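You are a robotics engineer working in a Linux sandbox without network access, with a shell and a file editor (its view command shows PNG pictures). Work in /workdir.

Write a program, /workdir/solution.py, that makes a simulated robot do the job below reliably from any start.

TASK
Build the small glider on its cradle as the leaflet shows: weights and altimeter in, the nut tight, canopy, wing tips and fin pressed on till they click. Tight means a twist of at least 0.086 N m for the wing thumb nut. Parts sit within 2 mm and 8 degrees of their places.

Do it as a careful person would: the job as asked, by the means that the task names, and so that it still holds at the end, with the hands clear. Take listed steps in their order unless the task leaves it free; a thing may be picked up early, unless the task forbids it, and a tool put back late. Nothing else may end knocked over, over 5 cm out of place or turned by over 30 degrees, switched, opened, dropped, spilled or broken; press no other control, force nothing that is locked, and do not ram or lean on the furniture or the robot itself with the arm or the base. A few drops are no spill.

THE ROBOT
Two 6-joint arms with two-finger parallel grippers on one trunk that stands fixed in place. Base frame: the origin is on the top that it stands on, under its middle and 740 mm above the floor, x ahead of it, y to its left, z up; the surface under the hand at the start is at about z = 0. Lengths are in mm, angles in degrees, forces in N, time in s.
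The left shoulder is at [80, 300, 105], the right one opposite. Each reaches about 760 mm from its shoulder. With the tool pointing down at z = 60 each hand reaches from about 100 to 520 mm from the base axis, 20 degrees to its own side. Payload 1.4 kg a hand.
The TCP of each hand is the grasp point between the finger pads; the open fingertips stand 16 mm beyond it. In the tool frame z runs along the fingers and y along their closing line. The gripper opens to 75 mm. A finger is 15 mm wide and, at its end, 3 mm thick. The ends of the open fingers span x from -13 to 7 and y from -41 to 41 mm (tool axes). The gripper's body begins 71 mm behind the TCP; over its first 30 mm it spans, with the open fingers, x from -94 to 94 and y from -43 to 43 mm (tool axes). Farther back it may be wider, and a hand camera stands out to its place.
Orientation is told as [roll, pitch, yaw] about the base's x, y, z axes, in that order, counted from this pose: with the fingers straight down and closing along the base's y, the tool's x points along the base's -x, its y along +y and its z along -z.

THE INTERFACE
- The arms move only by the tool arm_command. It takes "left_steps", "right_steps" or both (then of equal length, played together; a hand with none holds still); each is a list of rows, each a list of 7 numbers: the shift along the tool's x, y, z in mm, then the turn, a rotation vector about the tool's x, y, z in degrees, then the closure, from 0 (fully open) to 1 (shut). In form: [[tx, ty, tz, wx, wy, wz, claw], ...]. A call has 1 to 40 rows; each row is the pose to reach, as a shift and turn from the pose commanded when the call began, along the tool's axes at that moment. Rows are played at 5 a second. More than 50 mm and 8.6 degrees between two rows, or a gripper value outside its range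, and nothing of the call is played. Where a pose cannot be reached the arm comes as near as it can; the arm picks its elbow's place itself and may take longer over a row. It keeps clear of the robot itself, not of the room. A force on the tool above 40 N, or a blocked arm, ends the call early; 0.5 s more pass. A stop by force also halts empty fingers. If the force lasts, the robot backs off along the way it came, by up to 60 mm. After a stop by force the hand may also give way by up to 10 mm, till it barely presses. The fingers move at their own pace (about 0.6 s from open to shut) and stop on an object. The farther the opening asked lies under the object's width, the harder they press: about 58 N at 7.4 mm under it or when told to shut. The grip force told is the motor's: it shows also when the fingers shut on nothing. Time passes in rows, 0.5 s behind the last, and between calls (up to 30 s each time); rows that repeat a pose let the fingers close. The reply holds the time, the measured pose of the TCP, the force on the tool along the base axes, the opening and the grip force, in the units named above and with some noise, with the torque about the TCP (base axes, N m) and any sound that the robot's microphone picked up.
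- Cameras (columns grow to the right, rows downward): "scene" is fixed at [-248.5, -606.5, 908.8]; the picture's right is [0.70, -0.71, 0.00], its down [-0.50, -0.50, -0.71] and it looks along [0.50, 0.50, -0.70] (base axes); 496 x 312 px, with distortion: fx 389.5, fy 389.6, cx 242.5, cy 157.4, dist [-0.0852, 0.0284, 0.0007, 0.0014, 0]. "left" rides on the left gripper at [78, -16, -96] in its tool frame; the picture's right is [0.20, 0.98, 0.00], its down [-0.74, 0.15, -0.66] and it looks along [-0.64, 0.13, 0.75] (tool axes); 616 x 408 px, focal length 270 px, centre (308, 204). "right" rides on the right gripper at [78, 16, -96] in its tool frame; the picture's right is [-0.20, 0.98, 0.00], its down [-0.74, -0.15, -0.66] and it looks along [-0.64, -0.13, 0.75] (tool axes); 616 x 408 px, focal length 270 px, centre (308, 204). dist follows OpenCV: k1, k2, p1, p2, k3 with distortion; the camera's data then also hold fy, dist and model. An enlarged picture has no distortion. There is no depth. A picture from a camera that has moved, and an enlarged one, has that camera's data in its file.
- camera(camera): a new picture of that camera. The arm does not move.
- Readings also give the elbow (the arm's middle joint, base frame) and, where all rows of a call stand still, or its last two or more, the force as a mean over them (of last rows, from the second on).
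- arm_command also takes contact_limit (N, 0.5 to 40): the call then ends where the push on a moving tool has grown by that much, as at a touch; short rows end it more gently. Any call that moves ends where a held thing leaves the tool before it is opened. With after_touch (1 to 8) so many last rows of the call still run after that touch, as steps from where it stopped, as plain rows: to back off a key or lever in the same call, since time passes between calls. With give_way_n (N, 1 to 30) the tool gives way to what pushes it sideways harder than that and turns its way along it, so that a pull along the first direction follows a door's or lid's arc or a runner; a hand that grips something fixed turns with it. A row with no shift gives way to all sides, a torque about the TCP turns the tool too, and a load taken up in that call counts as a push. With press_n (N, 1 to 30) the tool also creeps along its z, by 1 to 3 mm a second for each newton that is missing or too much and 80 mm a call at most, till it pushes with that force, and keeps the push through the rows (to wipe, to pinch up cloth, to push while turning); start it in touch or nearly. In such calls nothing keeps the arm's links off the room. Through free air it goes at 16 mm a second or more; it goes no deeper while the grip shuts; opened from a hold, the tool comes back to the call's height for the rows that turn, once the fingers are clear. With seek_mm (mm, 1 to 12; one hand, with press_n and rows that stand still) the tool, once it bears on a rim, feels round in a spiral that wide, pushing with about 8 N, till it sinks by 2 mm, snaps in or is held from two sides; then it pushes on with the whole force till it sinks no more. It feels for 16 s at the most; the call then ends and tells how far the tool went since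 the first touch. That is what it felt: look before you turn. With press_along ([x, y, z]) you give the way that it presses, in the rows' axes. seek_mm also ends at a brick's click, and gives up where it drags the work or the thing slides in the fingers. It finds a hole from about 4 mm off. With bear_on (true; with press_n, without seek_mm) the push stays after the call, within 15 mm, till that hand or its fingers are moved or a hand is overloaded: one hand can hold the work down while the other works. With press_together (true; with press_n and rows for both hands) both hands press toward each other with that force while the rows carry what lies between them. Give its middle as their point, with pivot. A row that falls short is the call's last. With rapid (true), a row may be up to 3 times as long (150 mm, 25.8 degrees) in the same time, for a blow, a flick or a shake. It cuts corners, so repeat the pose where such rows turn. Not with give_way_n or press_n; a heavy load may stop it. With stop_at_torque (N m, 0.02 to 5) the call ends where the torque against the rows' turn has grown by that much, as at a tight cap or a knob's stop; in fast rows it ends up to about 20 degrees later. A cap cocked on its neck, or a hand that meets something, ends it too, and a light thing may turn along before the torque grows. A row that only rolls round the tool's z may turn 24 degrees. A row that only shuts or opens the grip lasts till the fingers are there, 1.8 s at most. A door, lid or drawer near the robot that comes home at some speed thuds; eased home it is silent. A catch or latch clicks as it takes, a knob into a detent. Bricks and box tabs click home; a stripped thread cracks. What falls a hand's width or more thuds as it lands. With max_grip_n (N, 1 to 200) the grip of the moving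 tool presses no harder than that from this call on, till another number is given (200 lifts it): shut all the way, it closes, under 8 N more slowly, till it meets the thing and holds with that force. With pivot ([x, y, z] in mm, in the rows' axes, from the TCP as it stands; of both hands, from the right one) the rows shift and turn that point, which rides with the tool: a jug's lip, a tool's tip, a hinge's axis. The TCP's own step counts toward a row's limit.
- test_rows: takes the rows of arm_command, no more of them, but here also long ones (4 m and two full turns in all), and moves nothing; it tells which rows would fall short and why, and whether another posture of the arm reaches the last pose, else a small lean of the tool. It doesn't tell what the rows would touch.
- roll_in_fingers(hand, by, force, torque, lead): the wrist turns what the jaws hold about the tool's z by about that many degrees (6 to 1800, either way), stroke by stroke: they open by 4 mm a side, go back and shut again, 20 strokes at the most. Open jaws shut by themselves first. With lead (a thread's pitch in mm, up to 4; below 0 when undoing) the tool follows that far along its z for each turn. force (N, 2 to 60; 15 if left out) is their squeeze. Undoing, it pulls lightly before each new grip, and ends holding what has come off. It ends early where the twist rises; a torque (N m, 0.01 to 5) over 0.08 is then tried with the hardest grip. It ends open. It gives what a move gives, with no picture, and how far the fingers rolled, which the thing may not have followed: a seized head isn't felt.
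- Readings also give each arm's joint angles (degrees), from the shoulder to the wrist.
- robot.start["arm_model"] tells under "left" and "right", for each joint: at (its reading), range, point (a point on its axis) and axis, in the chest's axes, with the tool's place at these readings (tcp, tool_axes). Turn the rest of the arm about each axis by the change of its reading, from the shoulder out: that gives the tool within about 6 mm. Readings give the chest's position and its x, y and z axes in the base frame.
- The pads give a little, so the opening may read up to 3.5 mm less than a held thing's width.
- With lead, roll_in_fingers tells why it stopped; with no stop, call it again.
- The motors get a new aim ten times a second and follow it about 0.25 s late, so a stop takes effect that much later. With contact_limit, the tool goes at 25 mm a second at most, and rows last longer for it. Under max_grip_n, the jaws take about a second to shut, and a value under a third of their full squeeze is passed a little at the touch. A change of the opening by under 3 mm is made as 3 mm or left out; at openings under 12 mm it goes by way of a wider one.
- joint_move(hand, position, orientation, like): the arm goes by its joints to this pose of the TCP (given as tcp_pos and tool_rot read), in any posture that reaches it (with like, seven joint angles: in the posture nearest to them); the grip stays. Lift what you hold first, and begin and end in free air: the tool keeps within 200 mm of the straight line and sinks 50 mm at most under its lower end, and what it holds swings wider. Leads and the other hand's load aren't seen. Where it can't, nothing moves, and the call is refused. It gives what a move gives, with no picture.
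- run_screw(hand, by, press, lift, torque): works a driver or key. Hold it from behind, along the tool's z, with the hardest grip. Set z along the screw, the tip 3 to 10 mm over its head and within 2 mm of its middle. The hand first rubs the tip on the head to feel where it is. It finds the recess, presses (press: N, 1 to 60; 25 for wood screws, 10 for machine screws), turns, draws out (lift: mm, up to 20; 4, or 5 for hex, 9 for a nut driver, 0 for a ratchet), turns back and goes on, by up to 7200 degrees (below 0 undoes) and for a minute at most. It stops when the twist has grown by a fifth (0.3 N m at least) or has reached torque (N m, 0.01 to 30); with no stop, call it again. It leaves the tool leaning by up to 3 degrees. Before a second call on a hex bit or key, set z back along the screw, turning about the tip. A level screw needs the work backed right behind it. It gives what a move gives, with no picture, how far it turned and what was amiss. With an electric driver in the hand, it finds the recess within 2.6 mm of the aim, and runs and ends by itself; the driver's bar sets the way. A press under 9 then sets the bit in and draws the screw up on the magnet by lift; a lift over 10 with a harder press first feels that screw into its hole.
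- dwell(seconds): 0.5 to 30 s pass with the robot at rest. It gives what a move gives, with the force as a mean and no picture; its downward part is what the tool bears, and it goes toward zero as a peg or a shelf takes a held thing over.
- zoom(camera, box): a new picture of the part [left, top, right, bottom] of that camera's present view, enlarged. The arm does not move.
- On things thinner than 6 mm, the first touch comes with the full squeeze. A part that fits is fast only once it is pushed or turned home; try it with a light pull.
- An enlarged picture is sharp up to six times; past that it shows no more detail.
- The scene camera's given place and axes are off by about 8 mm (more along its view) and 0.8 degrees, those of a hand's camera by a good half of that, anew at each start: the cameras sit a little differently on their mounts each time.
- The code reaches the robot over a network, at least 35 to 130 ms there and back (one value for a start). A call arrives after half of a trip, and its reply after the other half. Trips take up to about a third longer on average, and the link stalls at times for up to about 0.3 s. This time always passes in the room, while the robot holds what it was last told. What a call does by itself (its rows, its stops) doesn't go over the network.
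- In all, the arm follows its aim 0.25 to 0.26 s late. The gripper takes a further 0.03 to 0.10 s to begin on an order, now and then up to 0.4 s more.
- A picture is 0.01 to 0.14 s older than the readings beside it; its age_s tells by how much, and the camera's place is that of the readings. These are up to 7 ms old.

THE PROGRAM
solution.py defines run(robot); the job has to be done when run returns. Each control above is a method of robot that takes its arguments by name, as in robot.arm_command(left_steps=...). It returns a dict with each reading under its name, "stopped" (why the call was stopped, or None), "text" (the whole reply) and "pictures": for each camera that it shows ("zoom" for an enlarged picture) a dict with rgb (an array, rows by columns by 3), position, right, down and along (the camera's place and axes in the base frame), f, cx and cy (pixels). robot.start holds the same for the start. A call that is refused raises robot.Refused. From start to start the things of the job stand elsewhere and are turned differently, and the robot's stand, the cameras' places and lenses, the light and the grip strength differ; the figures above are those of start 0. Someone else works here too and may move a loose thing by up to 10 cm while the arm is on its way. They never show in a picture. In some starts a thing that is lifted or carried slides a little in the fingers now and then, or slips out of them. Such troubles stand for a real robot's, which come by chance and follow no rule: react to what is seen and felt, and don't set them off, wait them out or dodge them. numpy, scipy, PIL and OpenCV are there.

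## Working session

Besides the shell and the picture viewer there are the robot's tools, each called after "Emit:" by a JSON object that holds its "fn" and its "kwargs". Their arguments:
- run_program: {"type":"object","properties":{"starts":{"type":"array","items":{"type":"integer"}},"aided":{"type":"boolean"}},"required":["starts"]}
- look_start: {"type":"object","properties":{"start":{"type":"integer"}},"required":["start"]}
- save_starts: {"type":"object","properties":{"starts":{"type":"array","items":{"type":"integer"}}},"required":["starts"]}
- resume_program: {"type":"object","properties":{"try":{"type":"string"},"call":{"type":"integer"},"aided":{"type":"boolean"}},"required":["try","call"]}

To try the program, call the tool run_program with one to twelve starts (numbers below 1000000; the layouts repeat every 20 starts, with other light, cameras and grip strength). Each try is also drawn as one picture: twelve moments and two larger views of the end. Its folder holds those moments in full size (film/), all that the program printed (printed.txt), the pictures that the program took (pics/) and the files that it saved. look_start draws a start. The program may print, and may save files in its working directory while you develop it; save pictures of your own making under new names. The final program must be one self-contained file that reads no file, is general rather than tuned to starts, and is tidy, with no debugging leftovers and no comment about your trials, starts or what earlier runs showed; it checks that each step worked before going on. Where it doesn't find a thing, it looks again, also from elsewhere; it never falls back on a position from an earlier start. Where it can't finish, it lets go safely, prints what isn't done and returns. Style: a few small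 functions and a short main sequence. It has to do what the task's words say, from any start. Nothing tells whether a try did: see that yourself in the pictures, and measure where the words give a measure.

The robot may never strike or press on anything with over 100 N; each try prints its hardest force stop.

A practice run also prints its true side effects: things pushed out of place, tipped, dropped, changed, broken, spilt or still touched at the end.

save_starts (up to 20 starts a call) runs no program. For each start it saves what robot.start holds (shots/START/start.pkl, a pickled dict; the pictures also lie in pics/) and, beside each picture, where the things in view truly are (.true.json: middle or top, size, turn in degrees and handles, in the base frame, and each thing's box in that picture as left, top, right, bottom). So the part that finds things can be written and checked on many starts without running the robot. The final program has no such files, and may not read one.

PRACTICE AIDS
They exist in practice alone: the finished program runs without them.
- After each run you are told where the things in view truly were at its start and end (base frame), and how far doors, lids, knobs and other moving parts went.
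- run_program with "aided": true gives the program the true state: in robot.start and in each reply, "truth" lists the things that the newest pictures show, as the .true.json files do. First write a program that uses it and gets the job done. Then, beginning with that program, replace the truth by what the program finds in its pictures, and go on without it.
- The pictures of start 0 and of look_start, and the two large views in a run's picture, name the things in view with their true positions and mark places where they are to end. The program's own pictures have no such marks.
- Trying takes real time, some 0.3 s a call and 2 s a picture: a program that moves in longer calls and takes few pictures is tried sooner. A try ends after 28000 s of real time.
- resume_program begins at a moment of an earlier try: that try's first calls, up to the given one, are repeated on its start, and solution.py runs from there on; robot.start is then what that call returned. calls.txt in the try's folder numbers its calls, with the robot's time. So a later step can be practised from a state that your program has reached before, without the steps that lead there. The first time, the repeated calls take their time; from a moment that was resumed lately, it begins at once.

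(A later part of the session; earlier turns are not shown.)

```bash
cd /workdir; cat src/a_geom.py src/b_kit.py
```

```text
"""Builds the small glider on its cradle, guided by the two hand cameras.

Lengths are in mm and angles in degrees. Poses are 4x4 matrices in the frame of the rigging board: its origin lies on
the table under the middle of the fuselage, x runs to the tail and z up. A step is a shift and a rotation vector.
"""
import itertools
from dataclasses import dataclass

import cv2
import numpy as np
from numpy.linalg import inv, norm
from scipy.spatial import ConvexHull
from scipy.spatial.transform import Rotation

X, Y, Z = np.eye(3)
STILL = np.zeros(6)


class Setback(Exception):
    """Something did not go as planned; the step has to be taken up again."""


# ------------------------------------------------------------------------------------------------------------- poses

def unit(v):
    return v / np.maximum(norm(v, axis=-1, keepdims=True), 1e-12)


def pose(shift=(0, 0, 0), turn=(0, 0, 0)):
    shift, turn = np.broadcast_arrays(np.array(shift, float), np.array(turn, float))
    T = np.tile(np.eye(4), shift.shape[:-1] + (1, 1))
    T[..., :3, :3] = Rotation.from_rotvec(np.radians(turn).reshape(-1, 3)).as_matrix().reshape(turn.shape + (3,))
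    T[..., :3, 3] = shift
    return T


def turned(axis, angle):
    return pose(turn=np.multiply.outer(angle, axis))


def frame(origin, x, y, z):
    T = pose(origin)
    T[:3, :3] = Rotation.from_matrix(np.transpose([x, y, z])).as_matrix()
    return T


def raised(T, height):
    return pose(np.multiply.outer(height, Z)) @ T


def apply(T, points):
    return points @ np.swapaxes(T[..., :3, :3], -1, -2) + T[..., None, :3, 3]


def nudged(T, step):
    """The pose after a step along the outer axes, turned about its own origin."""
    out = pose(turn=step[..., 3:]) @ T
    out[..., :3, 3] = T[..., :3, 3] + step[..., :3]
    return out


def step_between(A, B):
    R = B[..., :3, :3] @ np.swapaxes(A[..., :3, :3], -1, -2)
    turn = np.degrees(Rotation.from_matrix(R.reshape(-1, 3, 3)).as_rotvec()).reshape(R.shape[:-1])
    return np.concatenate([B[..., :3, 3] - A[..., :3, 3], turn], -1)


def off_line(point, a, b):
    """The distance from the stretch between a and b."""
    share = np.clip(((point - a) * (b - a)).sum(-1) / ((b - a) ** 2).sum(-1), 0, 1)
    return norm(point - a - share[..., None] * (b - a), axis=-1)


def spread(shift, turn):
    return np.repeat([shift, turn], 3).astype(float)


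# ------------------------------------------------------------------------------------------------------------ shapes

HUES = dict(red=(0, 13, 0.4), orange=(19, 13, 0.5), brass=(62, 34, 0.3), tan=(33, 16, 0.25), yellow=(50, 14, 0.4),
            green=(120, 25, 0.3), teal=(176, 16, 0.25), blue=(220, 22, 0.3))  # hue, half width, least saturation
COLOURS = ["line", "plain", "printed", "dark", *HUES]


class Solid:
    """The convex hull of some points, grown by a fillet. Only the edges of exact solids are matched in pictures."""

    def __init__(self, points, colour, fillet=0.0, exact=True):
        self.points, self.colour, self.fillet = np.array(points, float), colour, fillet
        hull = ConvexHull(self.points)
        normals = hull.equations[:, :3]
        self.planes = np.unique(hull.equations.round(5), axis=0) - [0, 0, 0, fillet]
        self.edges = [(*np.delete(face, k), normals[i], normals[j])
                      for i, face in enumerate(hull.simplices) for k, j in enumerate(hull.neighbors[i])
                      if i < j and normals[i] @ normals[j] < 0.99995]
        self.exact = exact
        self.low, self.high = self.points.min(0) - fillet, self.points.max(0) + fillet
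        self.corners = self.points + 0.8 * fillet * np.sign(self.points - (self.low + self.high) / 2)
        self.faces = hull.simplices

    def skin(self, spacing):
        """Points all over the surface."""
        points = [self.corners]
        for face in self.corners[self.faces]:
            n = int(np.ptp(face, axis=0).max() / spacing) + 1
            points.append(np.array([(i, j, n - i - j) for i in range(n + 1) for j in range(n + 1 - i)]) @ face / n)
        points = np.vstack(points)
        return points[np.unique((points / spacing).round(), axis=0, return_index=True)[1]]


class Mark:
    """A line on an upper face: the rim of a hole or a change of colour."""
    colour, fillet, exact, planes = "line", 0.0, True, None

    def __init__(self, points, closed=True):
        self.points = np.array(points, float)
        self.edges = [(i, (i + 1) % len(points), Z, Z) for i in range(len(points) - (not closed))]


class Shape:
    def __init__(self, pieces):
        rows = [(p.points[a], p.points[b], n, m, p.fillet, COLOURS.index(p.colour), p.exact)
                for p in pieces for a, b, n, m in p.edges]
        self.a, self.b, self.n1, self.n2, self.fillet, self.colour, self.exact = map(np.array, zip(*rows))
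        self.crease = (((self.n1 * self.n2).sum(1) < 0.8) & (self.fillet < 0.9)) | (self.colour == 0)
        self.solids = [p for p in pieces if p.planes is not None]
        self.corners = np.vstack([p.corners for p in self.solids])
        self.low, self.high = self.corners.min(0), self.corners.max(0)
        self.middle = (self.low + self.high) / 2

    def skin(self, spacing):
        return np.vstack([solid.skin(spacing) for solid in self.solids])

    def distance(self, points, reach):
        """How far the points lie outside the shape, up to the reach."""
        out = np.full(points.shape[:-1], float(reach))
        near = ((points > self.low - reach) & (points < self.high + reach)).all(-1)
        points, found = points[near], out[near]
        for solid in self.solids if len(points) else ():
            i = np.flatnonzero(((points > solid.low - reach) & (points < solid.high + reach)).all(1))
            found[i] = np.minimum(found[i], (points[i] @ solid.planes[:, :3].T + solid.planes[:, 3]).max(1))
        out[near] = found
        return out

    def hides(self, eye, points, margin):
        """Which points lie behind the shape, grown by the margin, as seen from the eye."""
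        hidden = np.zeros(len(points), bool)
        lengths, rays = norm(points - eye, axis=1), unit(points - eye)
        to = np.array([(p.low + p.high) / 2 for p in self.solids]) - eye
        radii = np.array([norm(p.high - p.low) / 2 for p in self.solids]) + 2 * abs(margin)
        along = rays @ to.T
        near = ((to ** 2).sum(1) - along ** 2 < radii ** 2) & (along - radii < lengths[:, None])
        for k in np.flatnonzero(near.any(0)):
            i, planes = np.flatnonzero(near[:, k] & ~hidden), self.solids[k].planes
            slope = rays[i] @ planes[:, :3].T
            growth = margin - 0.45 * self.solids[k].fillet
            t = -(planes[:, :3] @ eye + planes[:, 3] - growth) / np.where(abs(slope) < 1e-9, 1e-9, slope)
            enter, leave = np.where(slope < 0, t, 0).max(1), np.where(slope < 0, np.inf, t).min(1)
            hidden[i] = enter < np.minimum(leave, lengths[i])
        return hidden

    def outline(self, eye, spacing):
        """Points along the edges that face the eye, about so many radians apart."""
        a, b = self.a, self.b
        ray = (a + b) / 2 - eye
        facing1, facing2 = -(self.n1 * unit(ray)).sum(1), -(self.n2 * unit(ray)).sum(1)
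        rim = (facing1 > 0) != (facing2 > 0)
        mirroring = (self.colour == COLOURS.index("teal")) & (np.maximum(facing1, facing2) < 0.3)
        shown = self.exact & ((rim & ~mirroring) | ((facing1 > 0) & self.crease))
        side = np.cross(b - a, ray)
        count = np.minimum(norm(side, axis=1) / (ray ** 2).sum(1) / spacing, 150) * shown
        total = np.cumsum(count)
        marks = np.arange(0.5, total[-1])
        e = np.searchsorted(total, marks)
        t = (total[e] - marks) / count[e]
        mean, side = unit(self.n1 + self.n2)[e], unit(side)[e]
        side *= np.sign((side * mean).sum(1) + 1e-9)[:, None]
        point = a[e] + t[:, None] * (b - a)[e] + self.fillet[e, None] * np.where(rim[e, None], side, mean)
        return dict(point=point, along=unit(b - a)[e], out=side, colour=self.colour[e], rim=rim[e])


def box(x, y, z, colour, fillet=0.3, exact=True):
    return Solid(list(itertools.product(*[(min(v) + fillet, max(v) - fillet) for v in (x, y, z)])), colour, fillet, exact)


def ring(x, y, z, radius, count=24):
    angles = np.arange(count) * 2 * np.pi / count
    return np.c_[x + radius * np.cos(angles), y + radius * np.sin(angles), np.full(count, z)]


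def drum(height, radius, colour, fillet=0.2):
    return Solid(np.r_[ring(0, 0, fillet, radius - fillet), ring(0, 0, height - fillet, radius - fillet)], colour, fillet)


def pin(x, y, foot, top, radius):
    levels = (foot, radius), (top - 1.1 * radius, radius), (top, 0.45 * radius)
    return Solid(np.vstack([ring(x, y, z, r, 12) for z, r in levels]), "plain")


def mirrored(points):
    return [(x, side * y, z) for x, y, z in points for side in (1, -1)]


def oblong(x, y, z):
    return Mark([(x[0], y[0], z), (x[1], y[0], z), (x[1], y[1], z), (x[0], y[1], z)])


# ----------------------------------------------------------------------------------------------------------- the kit

BOARD_X, BOARD_Y, BOARD_TOP = (-205, 325), (-470, 530), 9.0


def floor_height(points):
    x, y = points[..., 0], points[..., 1]
    return BOARD_TOP * ((x > BOARD_X[0]) & (x < BOARD_X[1]) & (y > BOARD_Y[0]) & (y < BOARD_Y[1]))


def board_shape():
    pieces = [box((-193.2, -181.1), (-11.9, 11.9), (9, 45.6), "blue"), box((181.4, 192.4), (-7.7, 7.7), (9, 55.7), "blue"),
              oblong(BOARD_X, BOARD_Y, BOARD_TOP), box((-156, -114), (-275, -265), (9, 19), "tan", exact=False),
              box((-142, -128), (-117, -103), (9, 19), "tan", exact=False)]
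    pieces += [box((x - 0.5, x + 0.5), BOARD_Y, (0, BOARD_TOP), "tan", exact=False) for x in BOARD_X]
    pieces += [box(BOARD_X, (y - 0.5, y + 0.5), (0, BOARD_TOP), "tan", exact=False) for y in BOARD_Y]
    for x, floor, top, inner in (((-144.3, -126.2), 34, 47, 15.6), ((-38.9, -20.8), 34, 47, 15.6), ((109.5, 127.7), 51, 58, 5.1)):
        pieces.append(box(x, (-29.85, 29.85), (9, floor), "blue"))
        pieces += [box(x, (side * inner, side * 29.85), (floor, top), "blue") for side in (1, -1)]
    for side, tip in ((1, 330.2), (-1, -345.2)):
        pieces += [box((-59.9, -20.2), (side * 152.1, side * 175.7), (9, 74), "blue"),
                   box((45, 115), -265 + side * np.array([105, 115]), (9, 23), "tan"),
                   box((25, 95), 220 + side * np.array([40, 50]), (9, 23), "tan"),
                   box((-87, -43), (tip - 8, tip + 8), (9, 19), "tan", exact=False),
                   box((-72, -46), tip + side * np.array([70, 78]), (9, 44), "tan", exact=False)]
    return Shape(pieces)


def leaflet_shape():
    return Shape([Solid([(x, y, z) for y in (105, 525) for x, z in ((130, 9), (322, 9), (255, 276), (235, 276))], "printed", exact=False)])


def mast_shape():
    return Shape([Solid(np.r_[ring(0, 0, 0, radius, 8), ring(0, 0, top, radius, 8)], "dark", exact=False) for radius, top in ((55, 25), (28, 700))])


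def fuselage_shape():
    body = [(-70.45, 12.5, 35.5), (-70.45, 12.5, 72.8), (-9.1, 12.5, 72.8), (-12.1, 12.5, 35.5), (28.15, 12.5, 49.35), (28.15, 12.5, 60.1)]
    nose = [(-154.5, 12.5, 35.5), (-154.5, 12.5, 59.5), (-178.5, 4.5, 48.5), (-178.5, 4.5, 44.5)]
    boom = np.r_[ring(54.6, 0, 29.6, 3.35, 16), ring(54.6, 0, 134.6, 3.35, 16)][:, ::-1]
    return Shape([box((-149.65, -76.6), (-10.56, 10.56), (52, 56), "tan", 0.7), oblong((-105.4, -82.8), (-6.2, 6.2), 56),
                  Mark(ring(-137.1, 0, 56, 6.35)), Mark(ring(-119.2, 0, 56, 6.35)),
                  box((-156, -69), (-14, 14), (34, 52), "plain", 1.5, exact=False),
                  Solid(mirrored(body), "plain", 1.5), Solid(mirrored(nose), "plain", 1.5, exact=False), Solid(boom, "dark"),
                  pin(-34, 0, 74.3, 95.25, 2.5), pin(-56, 0, 74.3, 81.35, 2), box((131.65, 180), (-9, 9), (57.1, 60.7), "dark"),
                  pin(143.6, 0, 60.7, 71.2, 2), pin(167.6, 0, 60.7, 71.2, 2)])


def wing_shape():
    profile = [(-29, 0), (-29, 1.9), (-22, 6.3), (-10, 7.45), (8, 5.95), (29, 0.8), (29, 0)]
    pieces = [box((-29, 29), (-16, 16), (0, 7.35), "plain"), Mark(ring(-16, 0, 7.35, 2.38)), Mark(ring(6, 0, 7.35, 2.87))]
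    for side in (1, -1):
        pieces += [Solid([(x, side * y, z) for x, z in profile for y in (16, 155.8)], "yellow"),
                   box((-29, 29), (side * 155.8, side * 180), (0, 4.2), "plain")]
        pieces += [pin(x, side * 168.1, 4.2, 11.4, 2) for x in (-13, 13)]
        pieces += [Mark([(x, side * y, z + 0.05) for x, z in profile[1:-1]], closed=False) for y in (100, 117.8)]
    return Shape(pieces)


def tip_shape(colour, side):
    root = [(-28, 1.75), (27.3, 1.75), (-25, 6.4), (-12, 9.55), (27.3, 2.95)]
    end = [(-8.1, 34), (25.4, 34), (-6.1, 36.85), (1.9, 38.75), (25.4, 35.2)]
    blade = [(x, side * y, z) for y, section in ((11.35, root), (94.9, end)) for x, z in section]
    return Shape([box((-28, 28), (-side * 11.5, side * 11.35), (0, 8.45), colour), Solid(blade, colour),
                  Mark(ring(13, 0, 8.45, 2.33)), Mark(ring(-13, 0, 8.45, 2.33))])


def tailplane_shape():
    plate = mirrored([(x, y, z) for x, y in ((-24, 9.9), (-4.1, 80), (24, 80)) for z in (0, 2.6)])
    return Shape([Solid(plate, "yellow"), Mark(ring(12, 0, 2.6, 2.3)), Mark(ring(-12, 0, 2.6, 2.3))])


def fin_shape():
    blade = mirrored([(-23.9, 1.43, 8.8), (23.7, 1.43, 8.8), (6.1, 1.43, 67.7), (28.75, 1.43, 67.7)])
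    return Shape([box((-24, 24), (-6.5, 6.5), (0, 8.8), "orange"), Solid(blade, "orange")])


def canopy_shape():
    profile = [(-39.15, 1.2), (39.15, 1.2), (-39.15, 8.15), (-34, 14.7), (-23, 17.15), (0, 18.8), (39.15, 19.85)]
    return Shape([Solid(mirrored([(x, 12.4, z) for x, z in profile]), "teal", 1.2)])


def nut_shape():
    wheel = np.vstack([ring(0, 0, z, radius) for z, radius in ((5, 11.15), (11.6, 11.15), (12.1, 10.55))])
    return Shape([Solid(wheel, "orange", 0.9), drum(4.2, 6.95, "orange"), Mark(ring(0, 0, 13, 2.8))])


def weight_shape():
    return Shape([Solid(np.vstack([ring(0, 0, z, r) for z, r in ((0, 4.9), (1, 5.9), (25, 5.9), (26, 4.9))]), "brass")])


def finger_shape(side):
    """A finger in the tool's frame, with its inner face at y = 0."""
    sections = [(16, -6.5, 5.3, 5.3, 2.7), (-13.2, -28.2, 9.2, 7.7, 6), (-50, -58, 1.2, 9.2, 20), (-66, -94, 2, 9.2, 25)]
    rings = [[(back, 0, z), (front, 0, z), (back, side * thick, z), (outer, side * thick, z)] for z, back, front, outer, thick in sections]
    return Shape([Solid(a + b, "dark", exact=k < 2) for k, (a, b) in enumerate(zip(rings, rings[1:]))])


FINGERS = {side: finger_shape(side) for side in (1, -1)}
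HAND_BODY = Shape([box((-94, 10), (-45, 45), (-101, -68), "dark", exact=False),
                   box((-80, -8), (-36, 36), (-215, -101), "dark", exact=False)])


@dataclass
class Grasp:
    tool: np.ndarray  # the tool's pose in the thing's frame
    width: float
    cost: float


def pinches(point, closing, width, most_lean=40, depths=(4,), cost=0.0, approach=-Z):
    """Grasps that reach as far as the point, leaning about the closing line."""
    grasps = []
    for side, lean, depth in itertools.product((1, -1), range(-most_lean, most_lean + 1, 5), depths):
        back = depth * np.cos(np.radians(lean)) + 6 * abs(np.sin(np.radians(lean)))
        place = frame(point - back * approach, np.cross(side * closing, approach), side * closing, approach)
        price = cost + (lean / 25) ** 2 + (max(depths) - depth) / 3
        grasps.append(Grasp(place @ turned(Y, lean) @ pose((0.6, 0, depth - 16)), width, price))
    return grasps


@dataclass(eq=False)
class Thing:
    name: str
    shape: Shape
    pose: np.ndarray = None
    slack: np.ndarray = None  # how far it may have left that pose, as a step
    colour: str = None
    grasps: list = ()
    twins: np.ndarray = None  # the moves of its own frame that leave it looking the same
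    rests: list = ()  # the ways it can lie, as turns from upright
    seat: np.ndarray = None  # its place in the frame of the thing that carries it
    carrier: "Thing" = None
    entry: float = 0.0  # how far above its seat it first meets its hole or pins
    drop: float = 0.0  # how far above its seat it is let go
    aside: float = 0.0  # how far along x it keeps off its place on the way in
    deeper: float = 0.0  # how much lower than planned the fingers try to get
    tilts: tuple = (0,)  # how far its rear edge may be raised on the way in, for the arm to reach
    clicks: bool = False
    overhangs: bool = False  # a push on it would lift the glider's nose
    proud: float = 0.0  # how far above its seat it rests till it is screwed down
    placed: bool = False
    done: bool = False
    sighting: tuple = None  # the last picture in which it was found

    def lying(self, rest, place, yaw):
        """Its pose when it lies on the board or the table with its middle over the place."""
        T = turned(Z, yaw) @ rest @ pose(-self.shape.middle)
        return pose((*place[:2], floor_height(place) - apply(T, self.shape.corners)[:, 2].min())) @ T

    def yaws(self, rest, step):
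        """The turns about the vertical that tell its ways of lying apart."""
        round_thing = len(self.twins) > 8 and abs(rest[2, 2]) > 0.9
        return range(0, 1 if round_thing else 180 if len(self.twins) > 1 else 360, step)

    @property
    def middle(self):
        return apply(self.pose, self.shape.middle[None])[0]

    @property
    def goal(self):
        return self.carrier.pose @ self.seat

    def tilted(self, angle):
        """Its pose over the seat, tilted about its front edge."""
        front = pose(self.shape.low[0] * X)
        return self.goal @ front @ turned(Y, -angle) @ inv(front)


LYING = np.array([1.5, 1.5, 0.15, 0.2, 0.2, 3.0])
MOUNTED = np.array([0.6, 0.6, 0.3, 0.4, 0.2, 0.3])
GRIPPED = np.array([2, 2, 0.15, 1, 1, 4])
HELD = np.array([0.35, 0.35, 0.7, 1, 1, 1])


def twins(height, count, flips=True):
    turns = turned(Z, np.arange(count) * 360 / count)
    return np.concatenate([turns, turns @ pose((0, 0, height), 180 * X)]) if flips else turns


def make_kit():
    """The fixtures, and the parts in the leaflet's order. Parts that stand loose have no pose until they are found."""
    fuselage = Thing("fuselage", fuselage_shape(), pose(), MOUNTED)
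    fixtures = [Thing("board", board_shape(), pose(), STILL), Thing("leaflet", leaflet_shape(), pose(), STILL), fuselage]
    upright, on_side, on_end, alone = pose(), turned(X, 90), turned(Y, 90), pose()[None]

    def part(name, colour, shape, grasps, seat, entry, home=None, carrier=fuselage, rests=(upright,), twins=alone, **more):
        home = None if home is None else pose(home)
        return Thing(name, shape, home, LYING, colour, grasps, twins, rests, pose(seat), carrier, entry, **more)

    def weight(name, x):
        grasps = pinches(15 * Z, Y, 12, 90, depths=(4, 1.5))
        return part(name, "brass", weight_shape(), grasps, (x, 0, 40), 16,
                    rests=(upright, on_end), twins=twins(26, 24), drop=5)

    def tip(colour, side, y):
        return part(colour + " wing tip", colour, tip_shape(colour, side), pinches(2 * Z, X, 56, 25),
                    (0, side * 168.1, 4.2), 7.2, (-65.1, y, 19.1), wing, clicks=True)

    altimeter = part("altimeter", "red", Shape([box((-11.1, 11.1), (-5.7, 5.7), (0, 26), "red", 0.7)]),
                     pinches(15 * Z, Y, 11.4, 55) + pinches(15 * Z, X, 22.2, 55, cost=1), (-94.1, 0, 40), 16,
                     rests=(upright, on_side, on_end), twins=twins(26, 2), drop=5)
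    canopy = part("canopy", "teal", canopy_shape(), pinches(6 * Z, Y, 27.5), (-113.1, 0, 52), 22, aside=-2, clicks=True)
    wing = part("wing", "yellow", wing_shape(), pinches(1.2 * Z, X, 58, 30), (-40, 0, 74.3), 21, (80, -265, 23))
    washer = part("washer", "dark", Shape([drum(5.05, 11.05, "dark"), Mark(ring(0, 0, 5.05, 2.85))]),
                  pinches(0.2 * Z, Y, 22, 30), (-34, 0, 81.65), 13.6, (-135.1, -110, 19.05), twins=twins(5.05, 24), drop=2)
    nut = part("nut", "orange", nut_shape(), pinches(3 * Z, Y, 24, 45), (-34, 0, 86.7), 8.5, twins=twins(13, 36, False), drop=4, proud=4.8)
    tailplane = part("tailplane", "yellow", tailplane_shape(), pinches(0.3 * Z, X, 48, 45, depths=(1,)),
                     (155.6, 0, 60.7), 10.5, (60, 220, 23), drop=3.5, deeper=2, tilts=(0, 3, 6, 9), overhangs=True)
    fin = part("fin", "orange", fin_shape(), pinches(18 * Z, Y, 2.9, 50) + pinches(2 * X + 36 * Z, Y, 2.9, 50, cost=1), (155.6, 0, 63.3), 7.9,
               (-135.1, -269.9, 19), clicks=True, overhangs=True)
    return fixtures, [weight("front weight", -137.1), weight("rear weight", -119.2), altimeter, canopy, wing, washer, nut,
                      tip("green", 1, 330.2), tip("red", -1, -345.2), tailplane, fin]
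```

```bash
cd /workdir; cat src/c_pic.py src/d_arm.py
```

```text
# ---------------------------------------------------------------------------------------------------------- pictures

class Picture:
    def __init__(self, data, grey=None):
        self.f, self.centre = data["f"], np.array([data["cx"], data["cy"]]) - 0.5
        self.read = frame(data["position"], data["right"], data["down"], data["along"])
        self.rgb, self.size = data["rgb"], np.array(data["rgb"].shape[1::-1])
        smooth = cv2.GaussianBlur(self.rgb.astype(np.float32), (0, 0), 0.7)
        self.log = np.log(smooth + 30)
        self.grey = self.white_balance(smooth) if grey is None else grey
        hue, saturation, value = cv2.split(cv2.cvtColor(smooth / self.grey, cv2.COLOR_RGB2HSV))
        masks = [np.ones_like(hue)] * 3 + [np.clip((0.75 - value) / 0.2, 0, 1)]
        for middle, width, least in HUES.values():
            off = abs((hue - middle + 180) % 360 - 180)
            masks.append(np.clip((width - off) / 6 + 0.5, 0, 1) * np.clip((saturation - least) / 0.15 + 0.5, 0, 1) * (value > 0.15))
        self.masks = np.array(masks)

    @staticmethod
    def white_balance(smooth):
        pixels = smooth[::4, ::4].reshape(-1, 3)
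        top = pixels.max(1)
        dull = (pixels.min(1) > 0.6 * top) & (top >= np.percentile(top, 40))
        return np.median(pixels[dull] if dull.any() else pixels, axis=0) + 1

    def project(self, points):
        return points[..., :2] / np.maximum(points[..., 2:], 1.0) * self.f + self.centre

    def ray(self, uv):
        return unit(np.r_[(uv - self.centre) / self.f, 1])

    def inside(self, uv, border=4):
        return ((uv > border) & (uv < self.size - 1 - border)).all(-1)

    def lookup(self, maps, colour, uv):
        u, v = np.moveaxis(np.clip(np.rint(uv), 0, self.size - 1).astype(int), -1, 0)
        return maps[colour, v, u]

    def silhouette(self, solids, T):
        """The pixels that solids cover at a pose in the camera's frame."""
        canvas = np.zeros(self.size[::-1], np.uint8)
        for solid in solids:
            corners = apply(T, solid.corners)
            if corners[:, 2].min() > 8:
                hull = cv2.convexHull(np.clip(self.project(corners) * 8, -1e5, 1e5).round().astype(np.int32))
                cv2.fillConvexPoly(canvas, hull, 1, shift=3)
        return canvas

    def edges_near(self, uv, normal, colour, reach):
        """Offsets and strengths of the picture's edges along each normal."""
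        steps = np.arange(-reach - 2, reach + 3.0)
        line = uv[:, None] + steps[:, None] * normal[:, None]
        across = normal[:, None, ::-1] * [1, -1]
        profile = sum(cv2.remap(self.log, (line + k * across).astype(np.float32), None, cv2.INTER_LINEAR,
                                borderMode=cv2.BORDER_REPLICATE) for k in (-1.5, 0, 1.5)) / 3
        slope = norm(profile[:, 2:] - profile[:, :-2], axis=2)
        before, here, after = slope[:, :-2], slope[:, 1:-1], slope[:, 2:]
        offset = steps[2:-2] + np.clip((after - before) / np.maximum(2 * (2 * here - before - after), 1e-6), -0.5, 0.5)
        strength = np.maximum(here - 0.035, 0)
        strength = strength / (strength + 0.1) * ((here > before) & (here >= after))
        own = self.lookup(self.masks, colour[:, None], line[:, 2:-2] - 2.5 * normal[:, None])
        return offset, strength * (0.2 + 0.8 * own)


def visible_edges(picture, camera, shape, T, blockers, spacing=6):
    """Samples of a shape's visible edges. 'pull' tells how a shift of each moves it across its edge in the picture."""
    s = shape.outline((inv(T) @ camera)[:3, 3], spacing / picture.f)
    local, view = s["point"], inv(camera) @ T
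    s["point"], s["seen"] = apply(T, local), apply(view, local)
    s["uv"] = picture.project(s["seen"])
    keep = np.flatnonzero((s["seen"][:, 2] > 30) & (s["seen"][:, 2] < 650) & picture.inside(s["uv"]))
    for other, U, margin in [(shape, T, -0.15), *blockers]:
        if len(keep):
            V = inv(U)
            keep = keep[~other.hides((V @ camera)[:3, 3], apply(V, s["point"][keep]), margin)]
    s = {key: values[keep] for key, values in s.items()}
    along, out = (picture.project(s["seen"] + 0.2 * s[key] @ view[:3, :3].T) - s["uv"] for key in ("along", "out"))
    normal = unit(along[:, ::-1] * [1, -1])
    s["normal"] = normal * np.where((normal * out).sum(1) < 0, -1, 1)[:, None]
    s["scale"] = picture.f / s["seen"][:, 2]
    deeper = -(s["normal"] * s["seen"][:, :2]).sum(1) / s["seen"][:, 2]
    s["pull"] = np.c_[s["normal"], deeper] * s["scale"][:, None] @ camera[:3, :3].T
    return s


def sensitivity(samples, T):
    """How a step of the pose T moves the samples across their edges."""
    return np.c_[samples["pull"], np.radians(np.cross(samples["point"] - T[:3, 3], samples["pull"]))]


def match(offset, strength, expected, sigma):
    """A soft choice among the edges on each normal: their mean offset, and how sure that match is."""
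    weight = strength * np.exp(-0.5 * ((offset - expected[:, None]) / sigma[:, None]) ** 2)
    total = weight.sum(1)
    return (weight * offset).sum(1) / (total + 1e-12), total / (total + 0.15)


def hunt(picture, camera, covariance, points, colours):
    """The camera pose, drawn from a wide prior, that puts the points on the borders of their colours."""
    borders = np.zeros_like(picture.masks)
    for colour in np.unique(colours):
        mask = cv2.medianBlur((picture.masks[colour] > 0.5).astype(np.uint8), 3)
        borders[colour] = sum(cv2.distanceTransform(m, cv2.DIST_L2, 3) for m in (mask, 1 - mask))
    random, mean, prior = np.random.default_rng(0), STILL, inv(covariance)
    chosen = random.permutation(len(points))[:250]
    points, colours = points[chosen], colours[chosen]
    for count, cap in zip((6000, 2000, 1500, *[800] * 7), (40, 30, 25, 20, 15, 12, 9, 7, 5, 4)):
        steps = random.multivariate_normal(mean, covariance, count)
        uv = picture.project(apply(inv(nudged(camera, steps)), points))
        cost = np.minimum(picture.lookup(borders, colours, uv) / cap, 1)
        shaded = (picture.lookup(picture.masks, COLOURS.index("dark"), uv) > 0.5) & (colours != COLOURS.index("dark"))
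        cost = np.where(picture.inside(uv), np.where(shaded, np.minimum(cost, 0.7), cost), 0.7).mean(1)
        best = steps[np.argsort(cost + 0.002 * (steps @ prior * steps).sum(1))[:50]]
        mean, covariance = best[:25].mean(0), 1.3 * np.cov(best.T) + 0.03 * covariance
    return nudged(camera, mean)


def fit(pictures, camera, covariance, things, blockers, levels, start=None, held=None, places=None):
    """Fits the camera's pose and the things' poses to the edges in pictures taken from one place.

    The held thing and the blockers ride with the camera. The last unknown lets the held thing look a little swollen or
    shrunk, which would else be taken for its distance. Returns the camera's pose and covariance, and the things' poses.
    """
    count = 7 + 6 * len(things)
    prior = np.diag(1 / np.maximum(np.concatenate([np.ones(6), *[t.slack for t in things], [0.3]]), 0.01) ** 2)
    prior[:6, :6] = inv(covariance)
    x = np.zeros(count)
    x[:6] = 0 if start is None else step_between(camera, start)
    for k, (thing, T) in enumerate(zip(things, places or ()), 1):
        x[6 * k:6 * k + 6] = step_between(thing.pose, camera @ inv(start) @ T if thing is held else T)

    def poses():
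        eye = nudged(camera, x[:6])
        ride = eye @ inv(camera)
        return eye, ride, [(ride if t is held else np.eye(4)) @ nudged(t.pose, d) for t, d in zip(things, x[6:-1].reshape(-1, 6))]

    for level in levels:
        eye, ride, places = poses()
        batches, x[-1] = [], 0
        for picture, (k, thing) in itertools.product(pictures, enumerate(things)):
            others = [(t.shape, T, 0.0) for t, T in zip(things, places) if t is not thing]
            s = visible_edges(picture, eye, thing.shape, places[k], others + [(b, ride @ U, m) for b, U, m in blockers])
            if len(s["uv"]):
                J = np.zeros((len(s["uv"]), count))
                J[:, :6], J[:, 6 + 6 * k:12 + 6 * k] = -sensitivity(s, eye) * (thing is not held), sensitivity(s, places[k])
                J[:, -1] = s["scale"] * s["rim"] * (thing is held)
                sigma = np.clip(level * s["scale"], 0.8, 12)
                edges = picture.edges_near(s["uv"], s["normal"], s["colour"], int(2.5 * sigma.max()) + 1)
                batches.append((J, *edges, sigma, sigma ** 2 + (0.3 * s["scale"]) ** 2))
        change, hessian = np.zeros(count), prior
        for _ in range(5):
            hessian, gradient = prior.copy(), -prior @ x
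            for J, offset, strength, sigma, variance in batches:
                residual, sure = match(offset, strength, J @ change, sigma)
                hessian += J.T @ (J * (sure / variance)[:, None])
                gradient += J.T @ (residual * sure / variance)
            change = np.linalg.solve(hessian, gradient)
        x += change
    eye, _, places = poses()
    return eye, inv(hessian)[:6, :6], places


def agreement(pictures, camera, shape, T, blockers):
    """The share of a shape's outline that the pictures show where it should be, and the number of samples."""
    found = []
    for picture in pictures:
        s = visible_edges(picture, camera, shape, T, blockers, spacing=3)
        if len(s["uv"]):
            sigma = np.maximum(0.4 * s["scale"], 1.0)
            offset, strength = picture.edges_near(s["uv"], s["normal"], s["colour"], int(2 * sigma.max()) + 1)
            near = (strength * (abs(offset) < 1.5 * sigma[:, None])).max(1)
            found += list(np.minimum(near / 0.35, 1)[s["rim"]])
    return np.mean(found or [0.0]), len(found)


# ---------------------------------------------------------------------------------------------------------- the arms

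SHOULDER, UPPER_ARM, FOREARM, FOREARM_BEND, WRIST = 20.0, 264.0, 252.25, 13.76, 74.0
TOOL = pose(turn=180 * Y) @ pose((44, 0, 166.3))
LOWEST, HIGHEST = np.array([-145, -88, 22, -88, 2, -118]), np.array([145, 118, 175, 88, 178, 118])
STIFFNESS = np.radians([80, 80, 80, 10, 10, 10]) * 1000  # N mm per degree
FRICTION = np.array([0.25, 0.7, 0.55, 0.3, 0.5, 0.4])  # by how much each joint trails its aim
SHAKE = np.array([0.6, 0, 1, -1, 1, 0.8])  # frees the joints from their friction while the tool nearly keeps its place
OPEN = 75.0


def forward(q):
    """The tool's pose for joint angles, from the arm's base axis at the height of its shoulder."""
    slopes = np.radians(np.cumsum(q[..., 1:4], -1) - [0, FOREARM_BEND, 0])
    links = np.array([UPPER_ARM, FOREARM, WRIST])
    wrist = np.multiply.outer(SHOULDER + np.sin(slopes) @ links, X) + np.multiply.outer(np.cos(slopes) @ links, Z)
    pitch = np.multiply.outer(q[..., 1:4].sum(-1) - 180, Y)
    return turned(Z, q[..., 0]) @ pose(wrist, pitch) @ turned(X, 90 - q[..., 4]) @ turned(Z, -q[..., 5]) @ TOOL


def inverse(T):
    """The joint angles for a pose of the tool; not numbers where the arm is too short."""
    W = T @ inv(TOOL)
    bearing = np.degrees(np.arctan2(W[..., 1, 3], W[..., 0, 3]))
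    W = turned(Z, -bearing) @ W
    pitch = np.arctan2(W[..., 0, 2], W[..., 2, 2])
    roll, yaw = np.arcsin(np.clip(-W[..., 1, 2], -1, 1)), np.arctan2(W[..., 1, 0], W[..., 1, 1])
    r, z = W[..., 0, 3] - SHOULDER + WRIST * np.sin(pitch), W[..., 2, 3] + WRIST * np.cos(pitch)
    cosine = (r * r + z * z - UPPER_ARM ** 2 - FOREARM ** 2) / (2 * UPPER_ARM * FOREARM)
    bend = np.arccos(np.where(abs(cosine) < 1, cosine, np.nan))
    shoulder = np.degrees(np.arctan2(r, z) - np.arctan2(FOREARM * np.sin(bend), UPPER_ARM + FOREARM * np.cos(bend)))
    elbow = np.degrees(bend) + FOREARM_BEND
    return np.stack([bearing, shoulder, elbow, 180 + np.degrees(pitch) - shoulder - elbow,
                     90 - np.degrees(roll), -np.degrees(yaw)], -1)


def joint_room(q):
    """How far the joints are from their nearest stop."""
    return np.nan_to_num(np.minimum(q - LOWEST, HIGHEST - q).min(-1), nan=-99)


def as_pose(step):
    return pose(step[..., :3], step[..., 3:])


class Calibration:
    """A Kalman filter on what lies between an arm's readings and the truth on the board."""
    OFFSETS, SAG, STAND, FLANGE, LOCAL = slice(0, 6), slice(6, 10), slice(10, 16), slice(16, 22), slice(22, 28)
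    LOCAL_SPREAD = spread(0.8, 0.3)

    def __init__(self, stand, stand_spread):
        self.x = np.zeros(28)
        self.x[self.STAND] = stand
        self.P = np.diag(np.r_[[2.5] * 6, [2] * 4, stand_spread, spread(1.5, 0.5), self.LOCAL_SPREAD] ** 2)
        self.last = np.zeros(6)

    @classmethod
    def bending(cls, q, x):
        slopes = np.sin(np.radians(np.cumsum(q[..., 1:4], -1) - [0, FOREARM_BEND, 0]))
        loads = np.stack([0.6 * slopes[..., 0] + 0.4 * slopes[..., 1], slopes[..., 1] - 1 + 0.3 * slopes[..., 2],
                          slopes[..., 2], np.cos(np.radians(q[..., 4]))], -1)
        return x[..., cls.OFFSETS] + (x[..., cls.SAG] * loads) @ np.eye(6)[1:5]

    def tool(self, q, x=None):
        x = self.x if x is None else x
        return as_pose(x[..., self.STAND]) @ forward(q + self.bending(q, x)) @ as_pose(x[..., self.FLANGE] + x[..., self.LOCAL])

    def joints(self, T):
        q = inverse(inv(as_pose(self.x[self.STAND])) @ T @ inv(as_pose(self.x[self.FLANGE] + self.x[self.LOCAL])))
        return q - self.bending(q - self.bending(q, self.x), self.x)

    def jacobian(self, q, mount):
        return step_between(self.tool(q) @ mount, self.tool(q, self.x + 0.01 * np.eye(28)) @ mount).T / 0.01

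    def predict(self, q, mount):
        """The camera's pose and its covariance. The local error is forgotten as the arm moves on."""
        keep = np.ones(28)
        keep[self.LOCAL] = kept = 0.95 * np.exp(-norm(q - self.last) / 25)
        self.x, self.P, self.last = self.x * keep, self.P * np.outer(keep, keep), q
        self.P[self.LOCAL, self.LOCAL] += np.diag((1 - kept ** 2) * self.LOCAL_SPREAD ** 2)
        H = self.jacobian(q, mount)
        return self.tool(q) @ mount, H @ self.P @ H.T

    def correct(self, q, mount, camera, covariance):
        start = self.x
        for _ in range(3):
            H = self.jacobian(q, mount)
            S = H @ self.P @ H.T
            gain = self.P @ H.T @ inv(S)
            self.x = start + gain @ (step_between(self.tool(q) @ mount, camera) + H @ (self.x - start))
        self.P = self.P - gain @ (S - covariance) @ gain.T


class Arm:
    def __init__(self, robot, side):
        self.robot, self.side, self.sign = robot, side, 1 if side == "left" else -1
        model = robot.start["arm_model"][side]
        self.base = pose(np.r_[model["point"][0][:2], model["point"][1][2]] + robot.start["chest position"])
        self.calibration = self.grey = None
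        self.held = self.grip = self.width = self.relay = None
        self.lead = np.zeros(6)  # by how much the aim has to lead the joints, against their load
        self.opening = OPEN
        self.heard = ""
        self.note(robot.start)
        self.aim = self.q
        self.mount = inv(self.base @ self.read) @ Picture(robot.start["pictures"][side]).read

    def note(self, reply):
        self.reply = reply
        self.heard += reply.get("heard") or ""
        turn = Rotation.from_euler("xyz", reply[self.side + "_tool_rot"], degrees=True).as_rotvec(degrees=True)
        self.read = inv(self.base) @ pose(reply[self.side + "_tcp_pos"], turn) @ turned(Y, 180)
        self.q = inverse(self.read)
        self.gap, self.force = reply[self.side + "_finger_gap"], np.array(reply[self.side + "_force"])

    @property
    def tool(self):
        return self.calibration.tool(self.q)

    @property
    def stand(self):
        return self.calibration.x[Calibration.STAND][:3]

    def joints(self, T):
        return self.calibration.joints(T)

    def room(self, T):
        """How far the arm stays from its joints' stops and from itself at a pose of the tool; not on the other's ground."""
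        q, T = self.joints(T), inv(as_pose(self.calibration.x[Calibration.STAND])) @ T
        bearing, slope = np.radians(q[..., 0]), np.radians(q[..., 1])
        outward = np.multiply.outer(np.cos(bearing), X) + np.multiply.outer(np.sin(bearing), Y)
        shoulder = SHOULDER * outward
        elbow = shoulder + UPPER_ARM * (np.sin(slope)[..., None] * outward + np.cos(slope)[..., None] * Z)
        camera, body = T[..., :3, :] @ self.mount[:, 3], T[..., :3, :] @ [-44, 0, -90, 1]
        gaps = off_line(camera, -105 * Z, 0 * Z) - 90, off_line(camera, shoulder, elbow) - 55, off_line(body, shoulder, elbow) - 136
        return np.where(-self.sign * T[..., 1, 3] < 470, np.fmin(joint_room(q), np.min(gaps, 0) / 2), -99)

    def jump(self, q):
        """Goes by the joints, which also makes the commanded pose known."""
        T = self.base @ forward(q) @ turned(Y, 180)
        angles = Rotation.from_matrix(T[:3, :3]).as_euler("xyz", degrees=True)
        self.note(self.robot.joint_move(hand=self.side, position=T[:3, 3].tolist(), orientation=angles.tolist()))
        self.aim = q

    def play(self, path, opening=None, **options):
        """Commands the joint angles of the path, a row for each."""
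        self.opening = self.opening if opening is None else opening
        path = np.array(path)
        if joint_room(path).min() < -1:
            raise Setback("the arm cannot reach there")
        starts = np.vstack([self.aim, path[:-1]])
        steps = step_between(forward(starts), forward(path))
        counts = np.maximum(norm(steps[:, :3], axis=1) / 47, norm(steps[:, 3:], axis=1) / 8.2).astype(int) + 1
        path = np.vstack([np.linspace(a, b, count + 1)[1:] for a, b, count in zip(starts, path, counts)])
        for first in range(0, len(path), 20):
            rows = step_between(np.eye(4), inv(forward(self.aim)) @ forward(path[first:first + 20]))
            rows = np.c_[rows, np.full(len(rows), 1 - self.opening / OPEN)]
            self.note(self.robot.arm_command(**{self.side + "_steps": rows.tolist()}, **options))
            self.aim = path[first + len(rows) - 1]
            if self.reply["stopped"] or "out of reach" in self.reply["text"]:
                self.aim = self.q
                raise Setback(self.reply["stopped"] or "the arm fell short")

    def route(self, *points, pace=1.0):
        """Rows from the present aim through the given joint angles, eased in and out."""
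        points = np.array([self.aim, *points])
        fine = np.vstack([np.linspace(a, b, 12) for a, b in zip(points, points[1:])])
        steps = step_between(forward(fine[:-1]), forward(fine[1:]))
        way = np.r_[0, np.cumsum(np.maximum(norm(steps[:, :3], axis=1) / 40, norm(steps[:, 3:], axis=1) / 7.5) + 1e-6)] / pace
        speeds = np.minimum(np.minimum(ramp := np.arange(1, int(way[-1]) + 4), ramp[::-1]) / 2.5, 1)
        marks = np.cumsum(speeds) / speeds.sum() * way[-1]
        return np.transpose([np.interp(marks, way, angles) for angles in fine.T])

    def holds(self, width):
        return max(width - 4.5, 0.4) < self.gap < width + 2.5

    def fingers(self, tool, margin):
        parts = [(shape, tool @ pose(side * self.gap / 2 * Y), margin) for side, shape in FINGERS.items()]
        return parts + [(HAND_BODY, tool, margin)]
```

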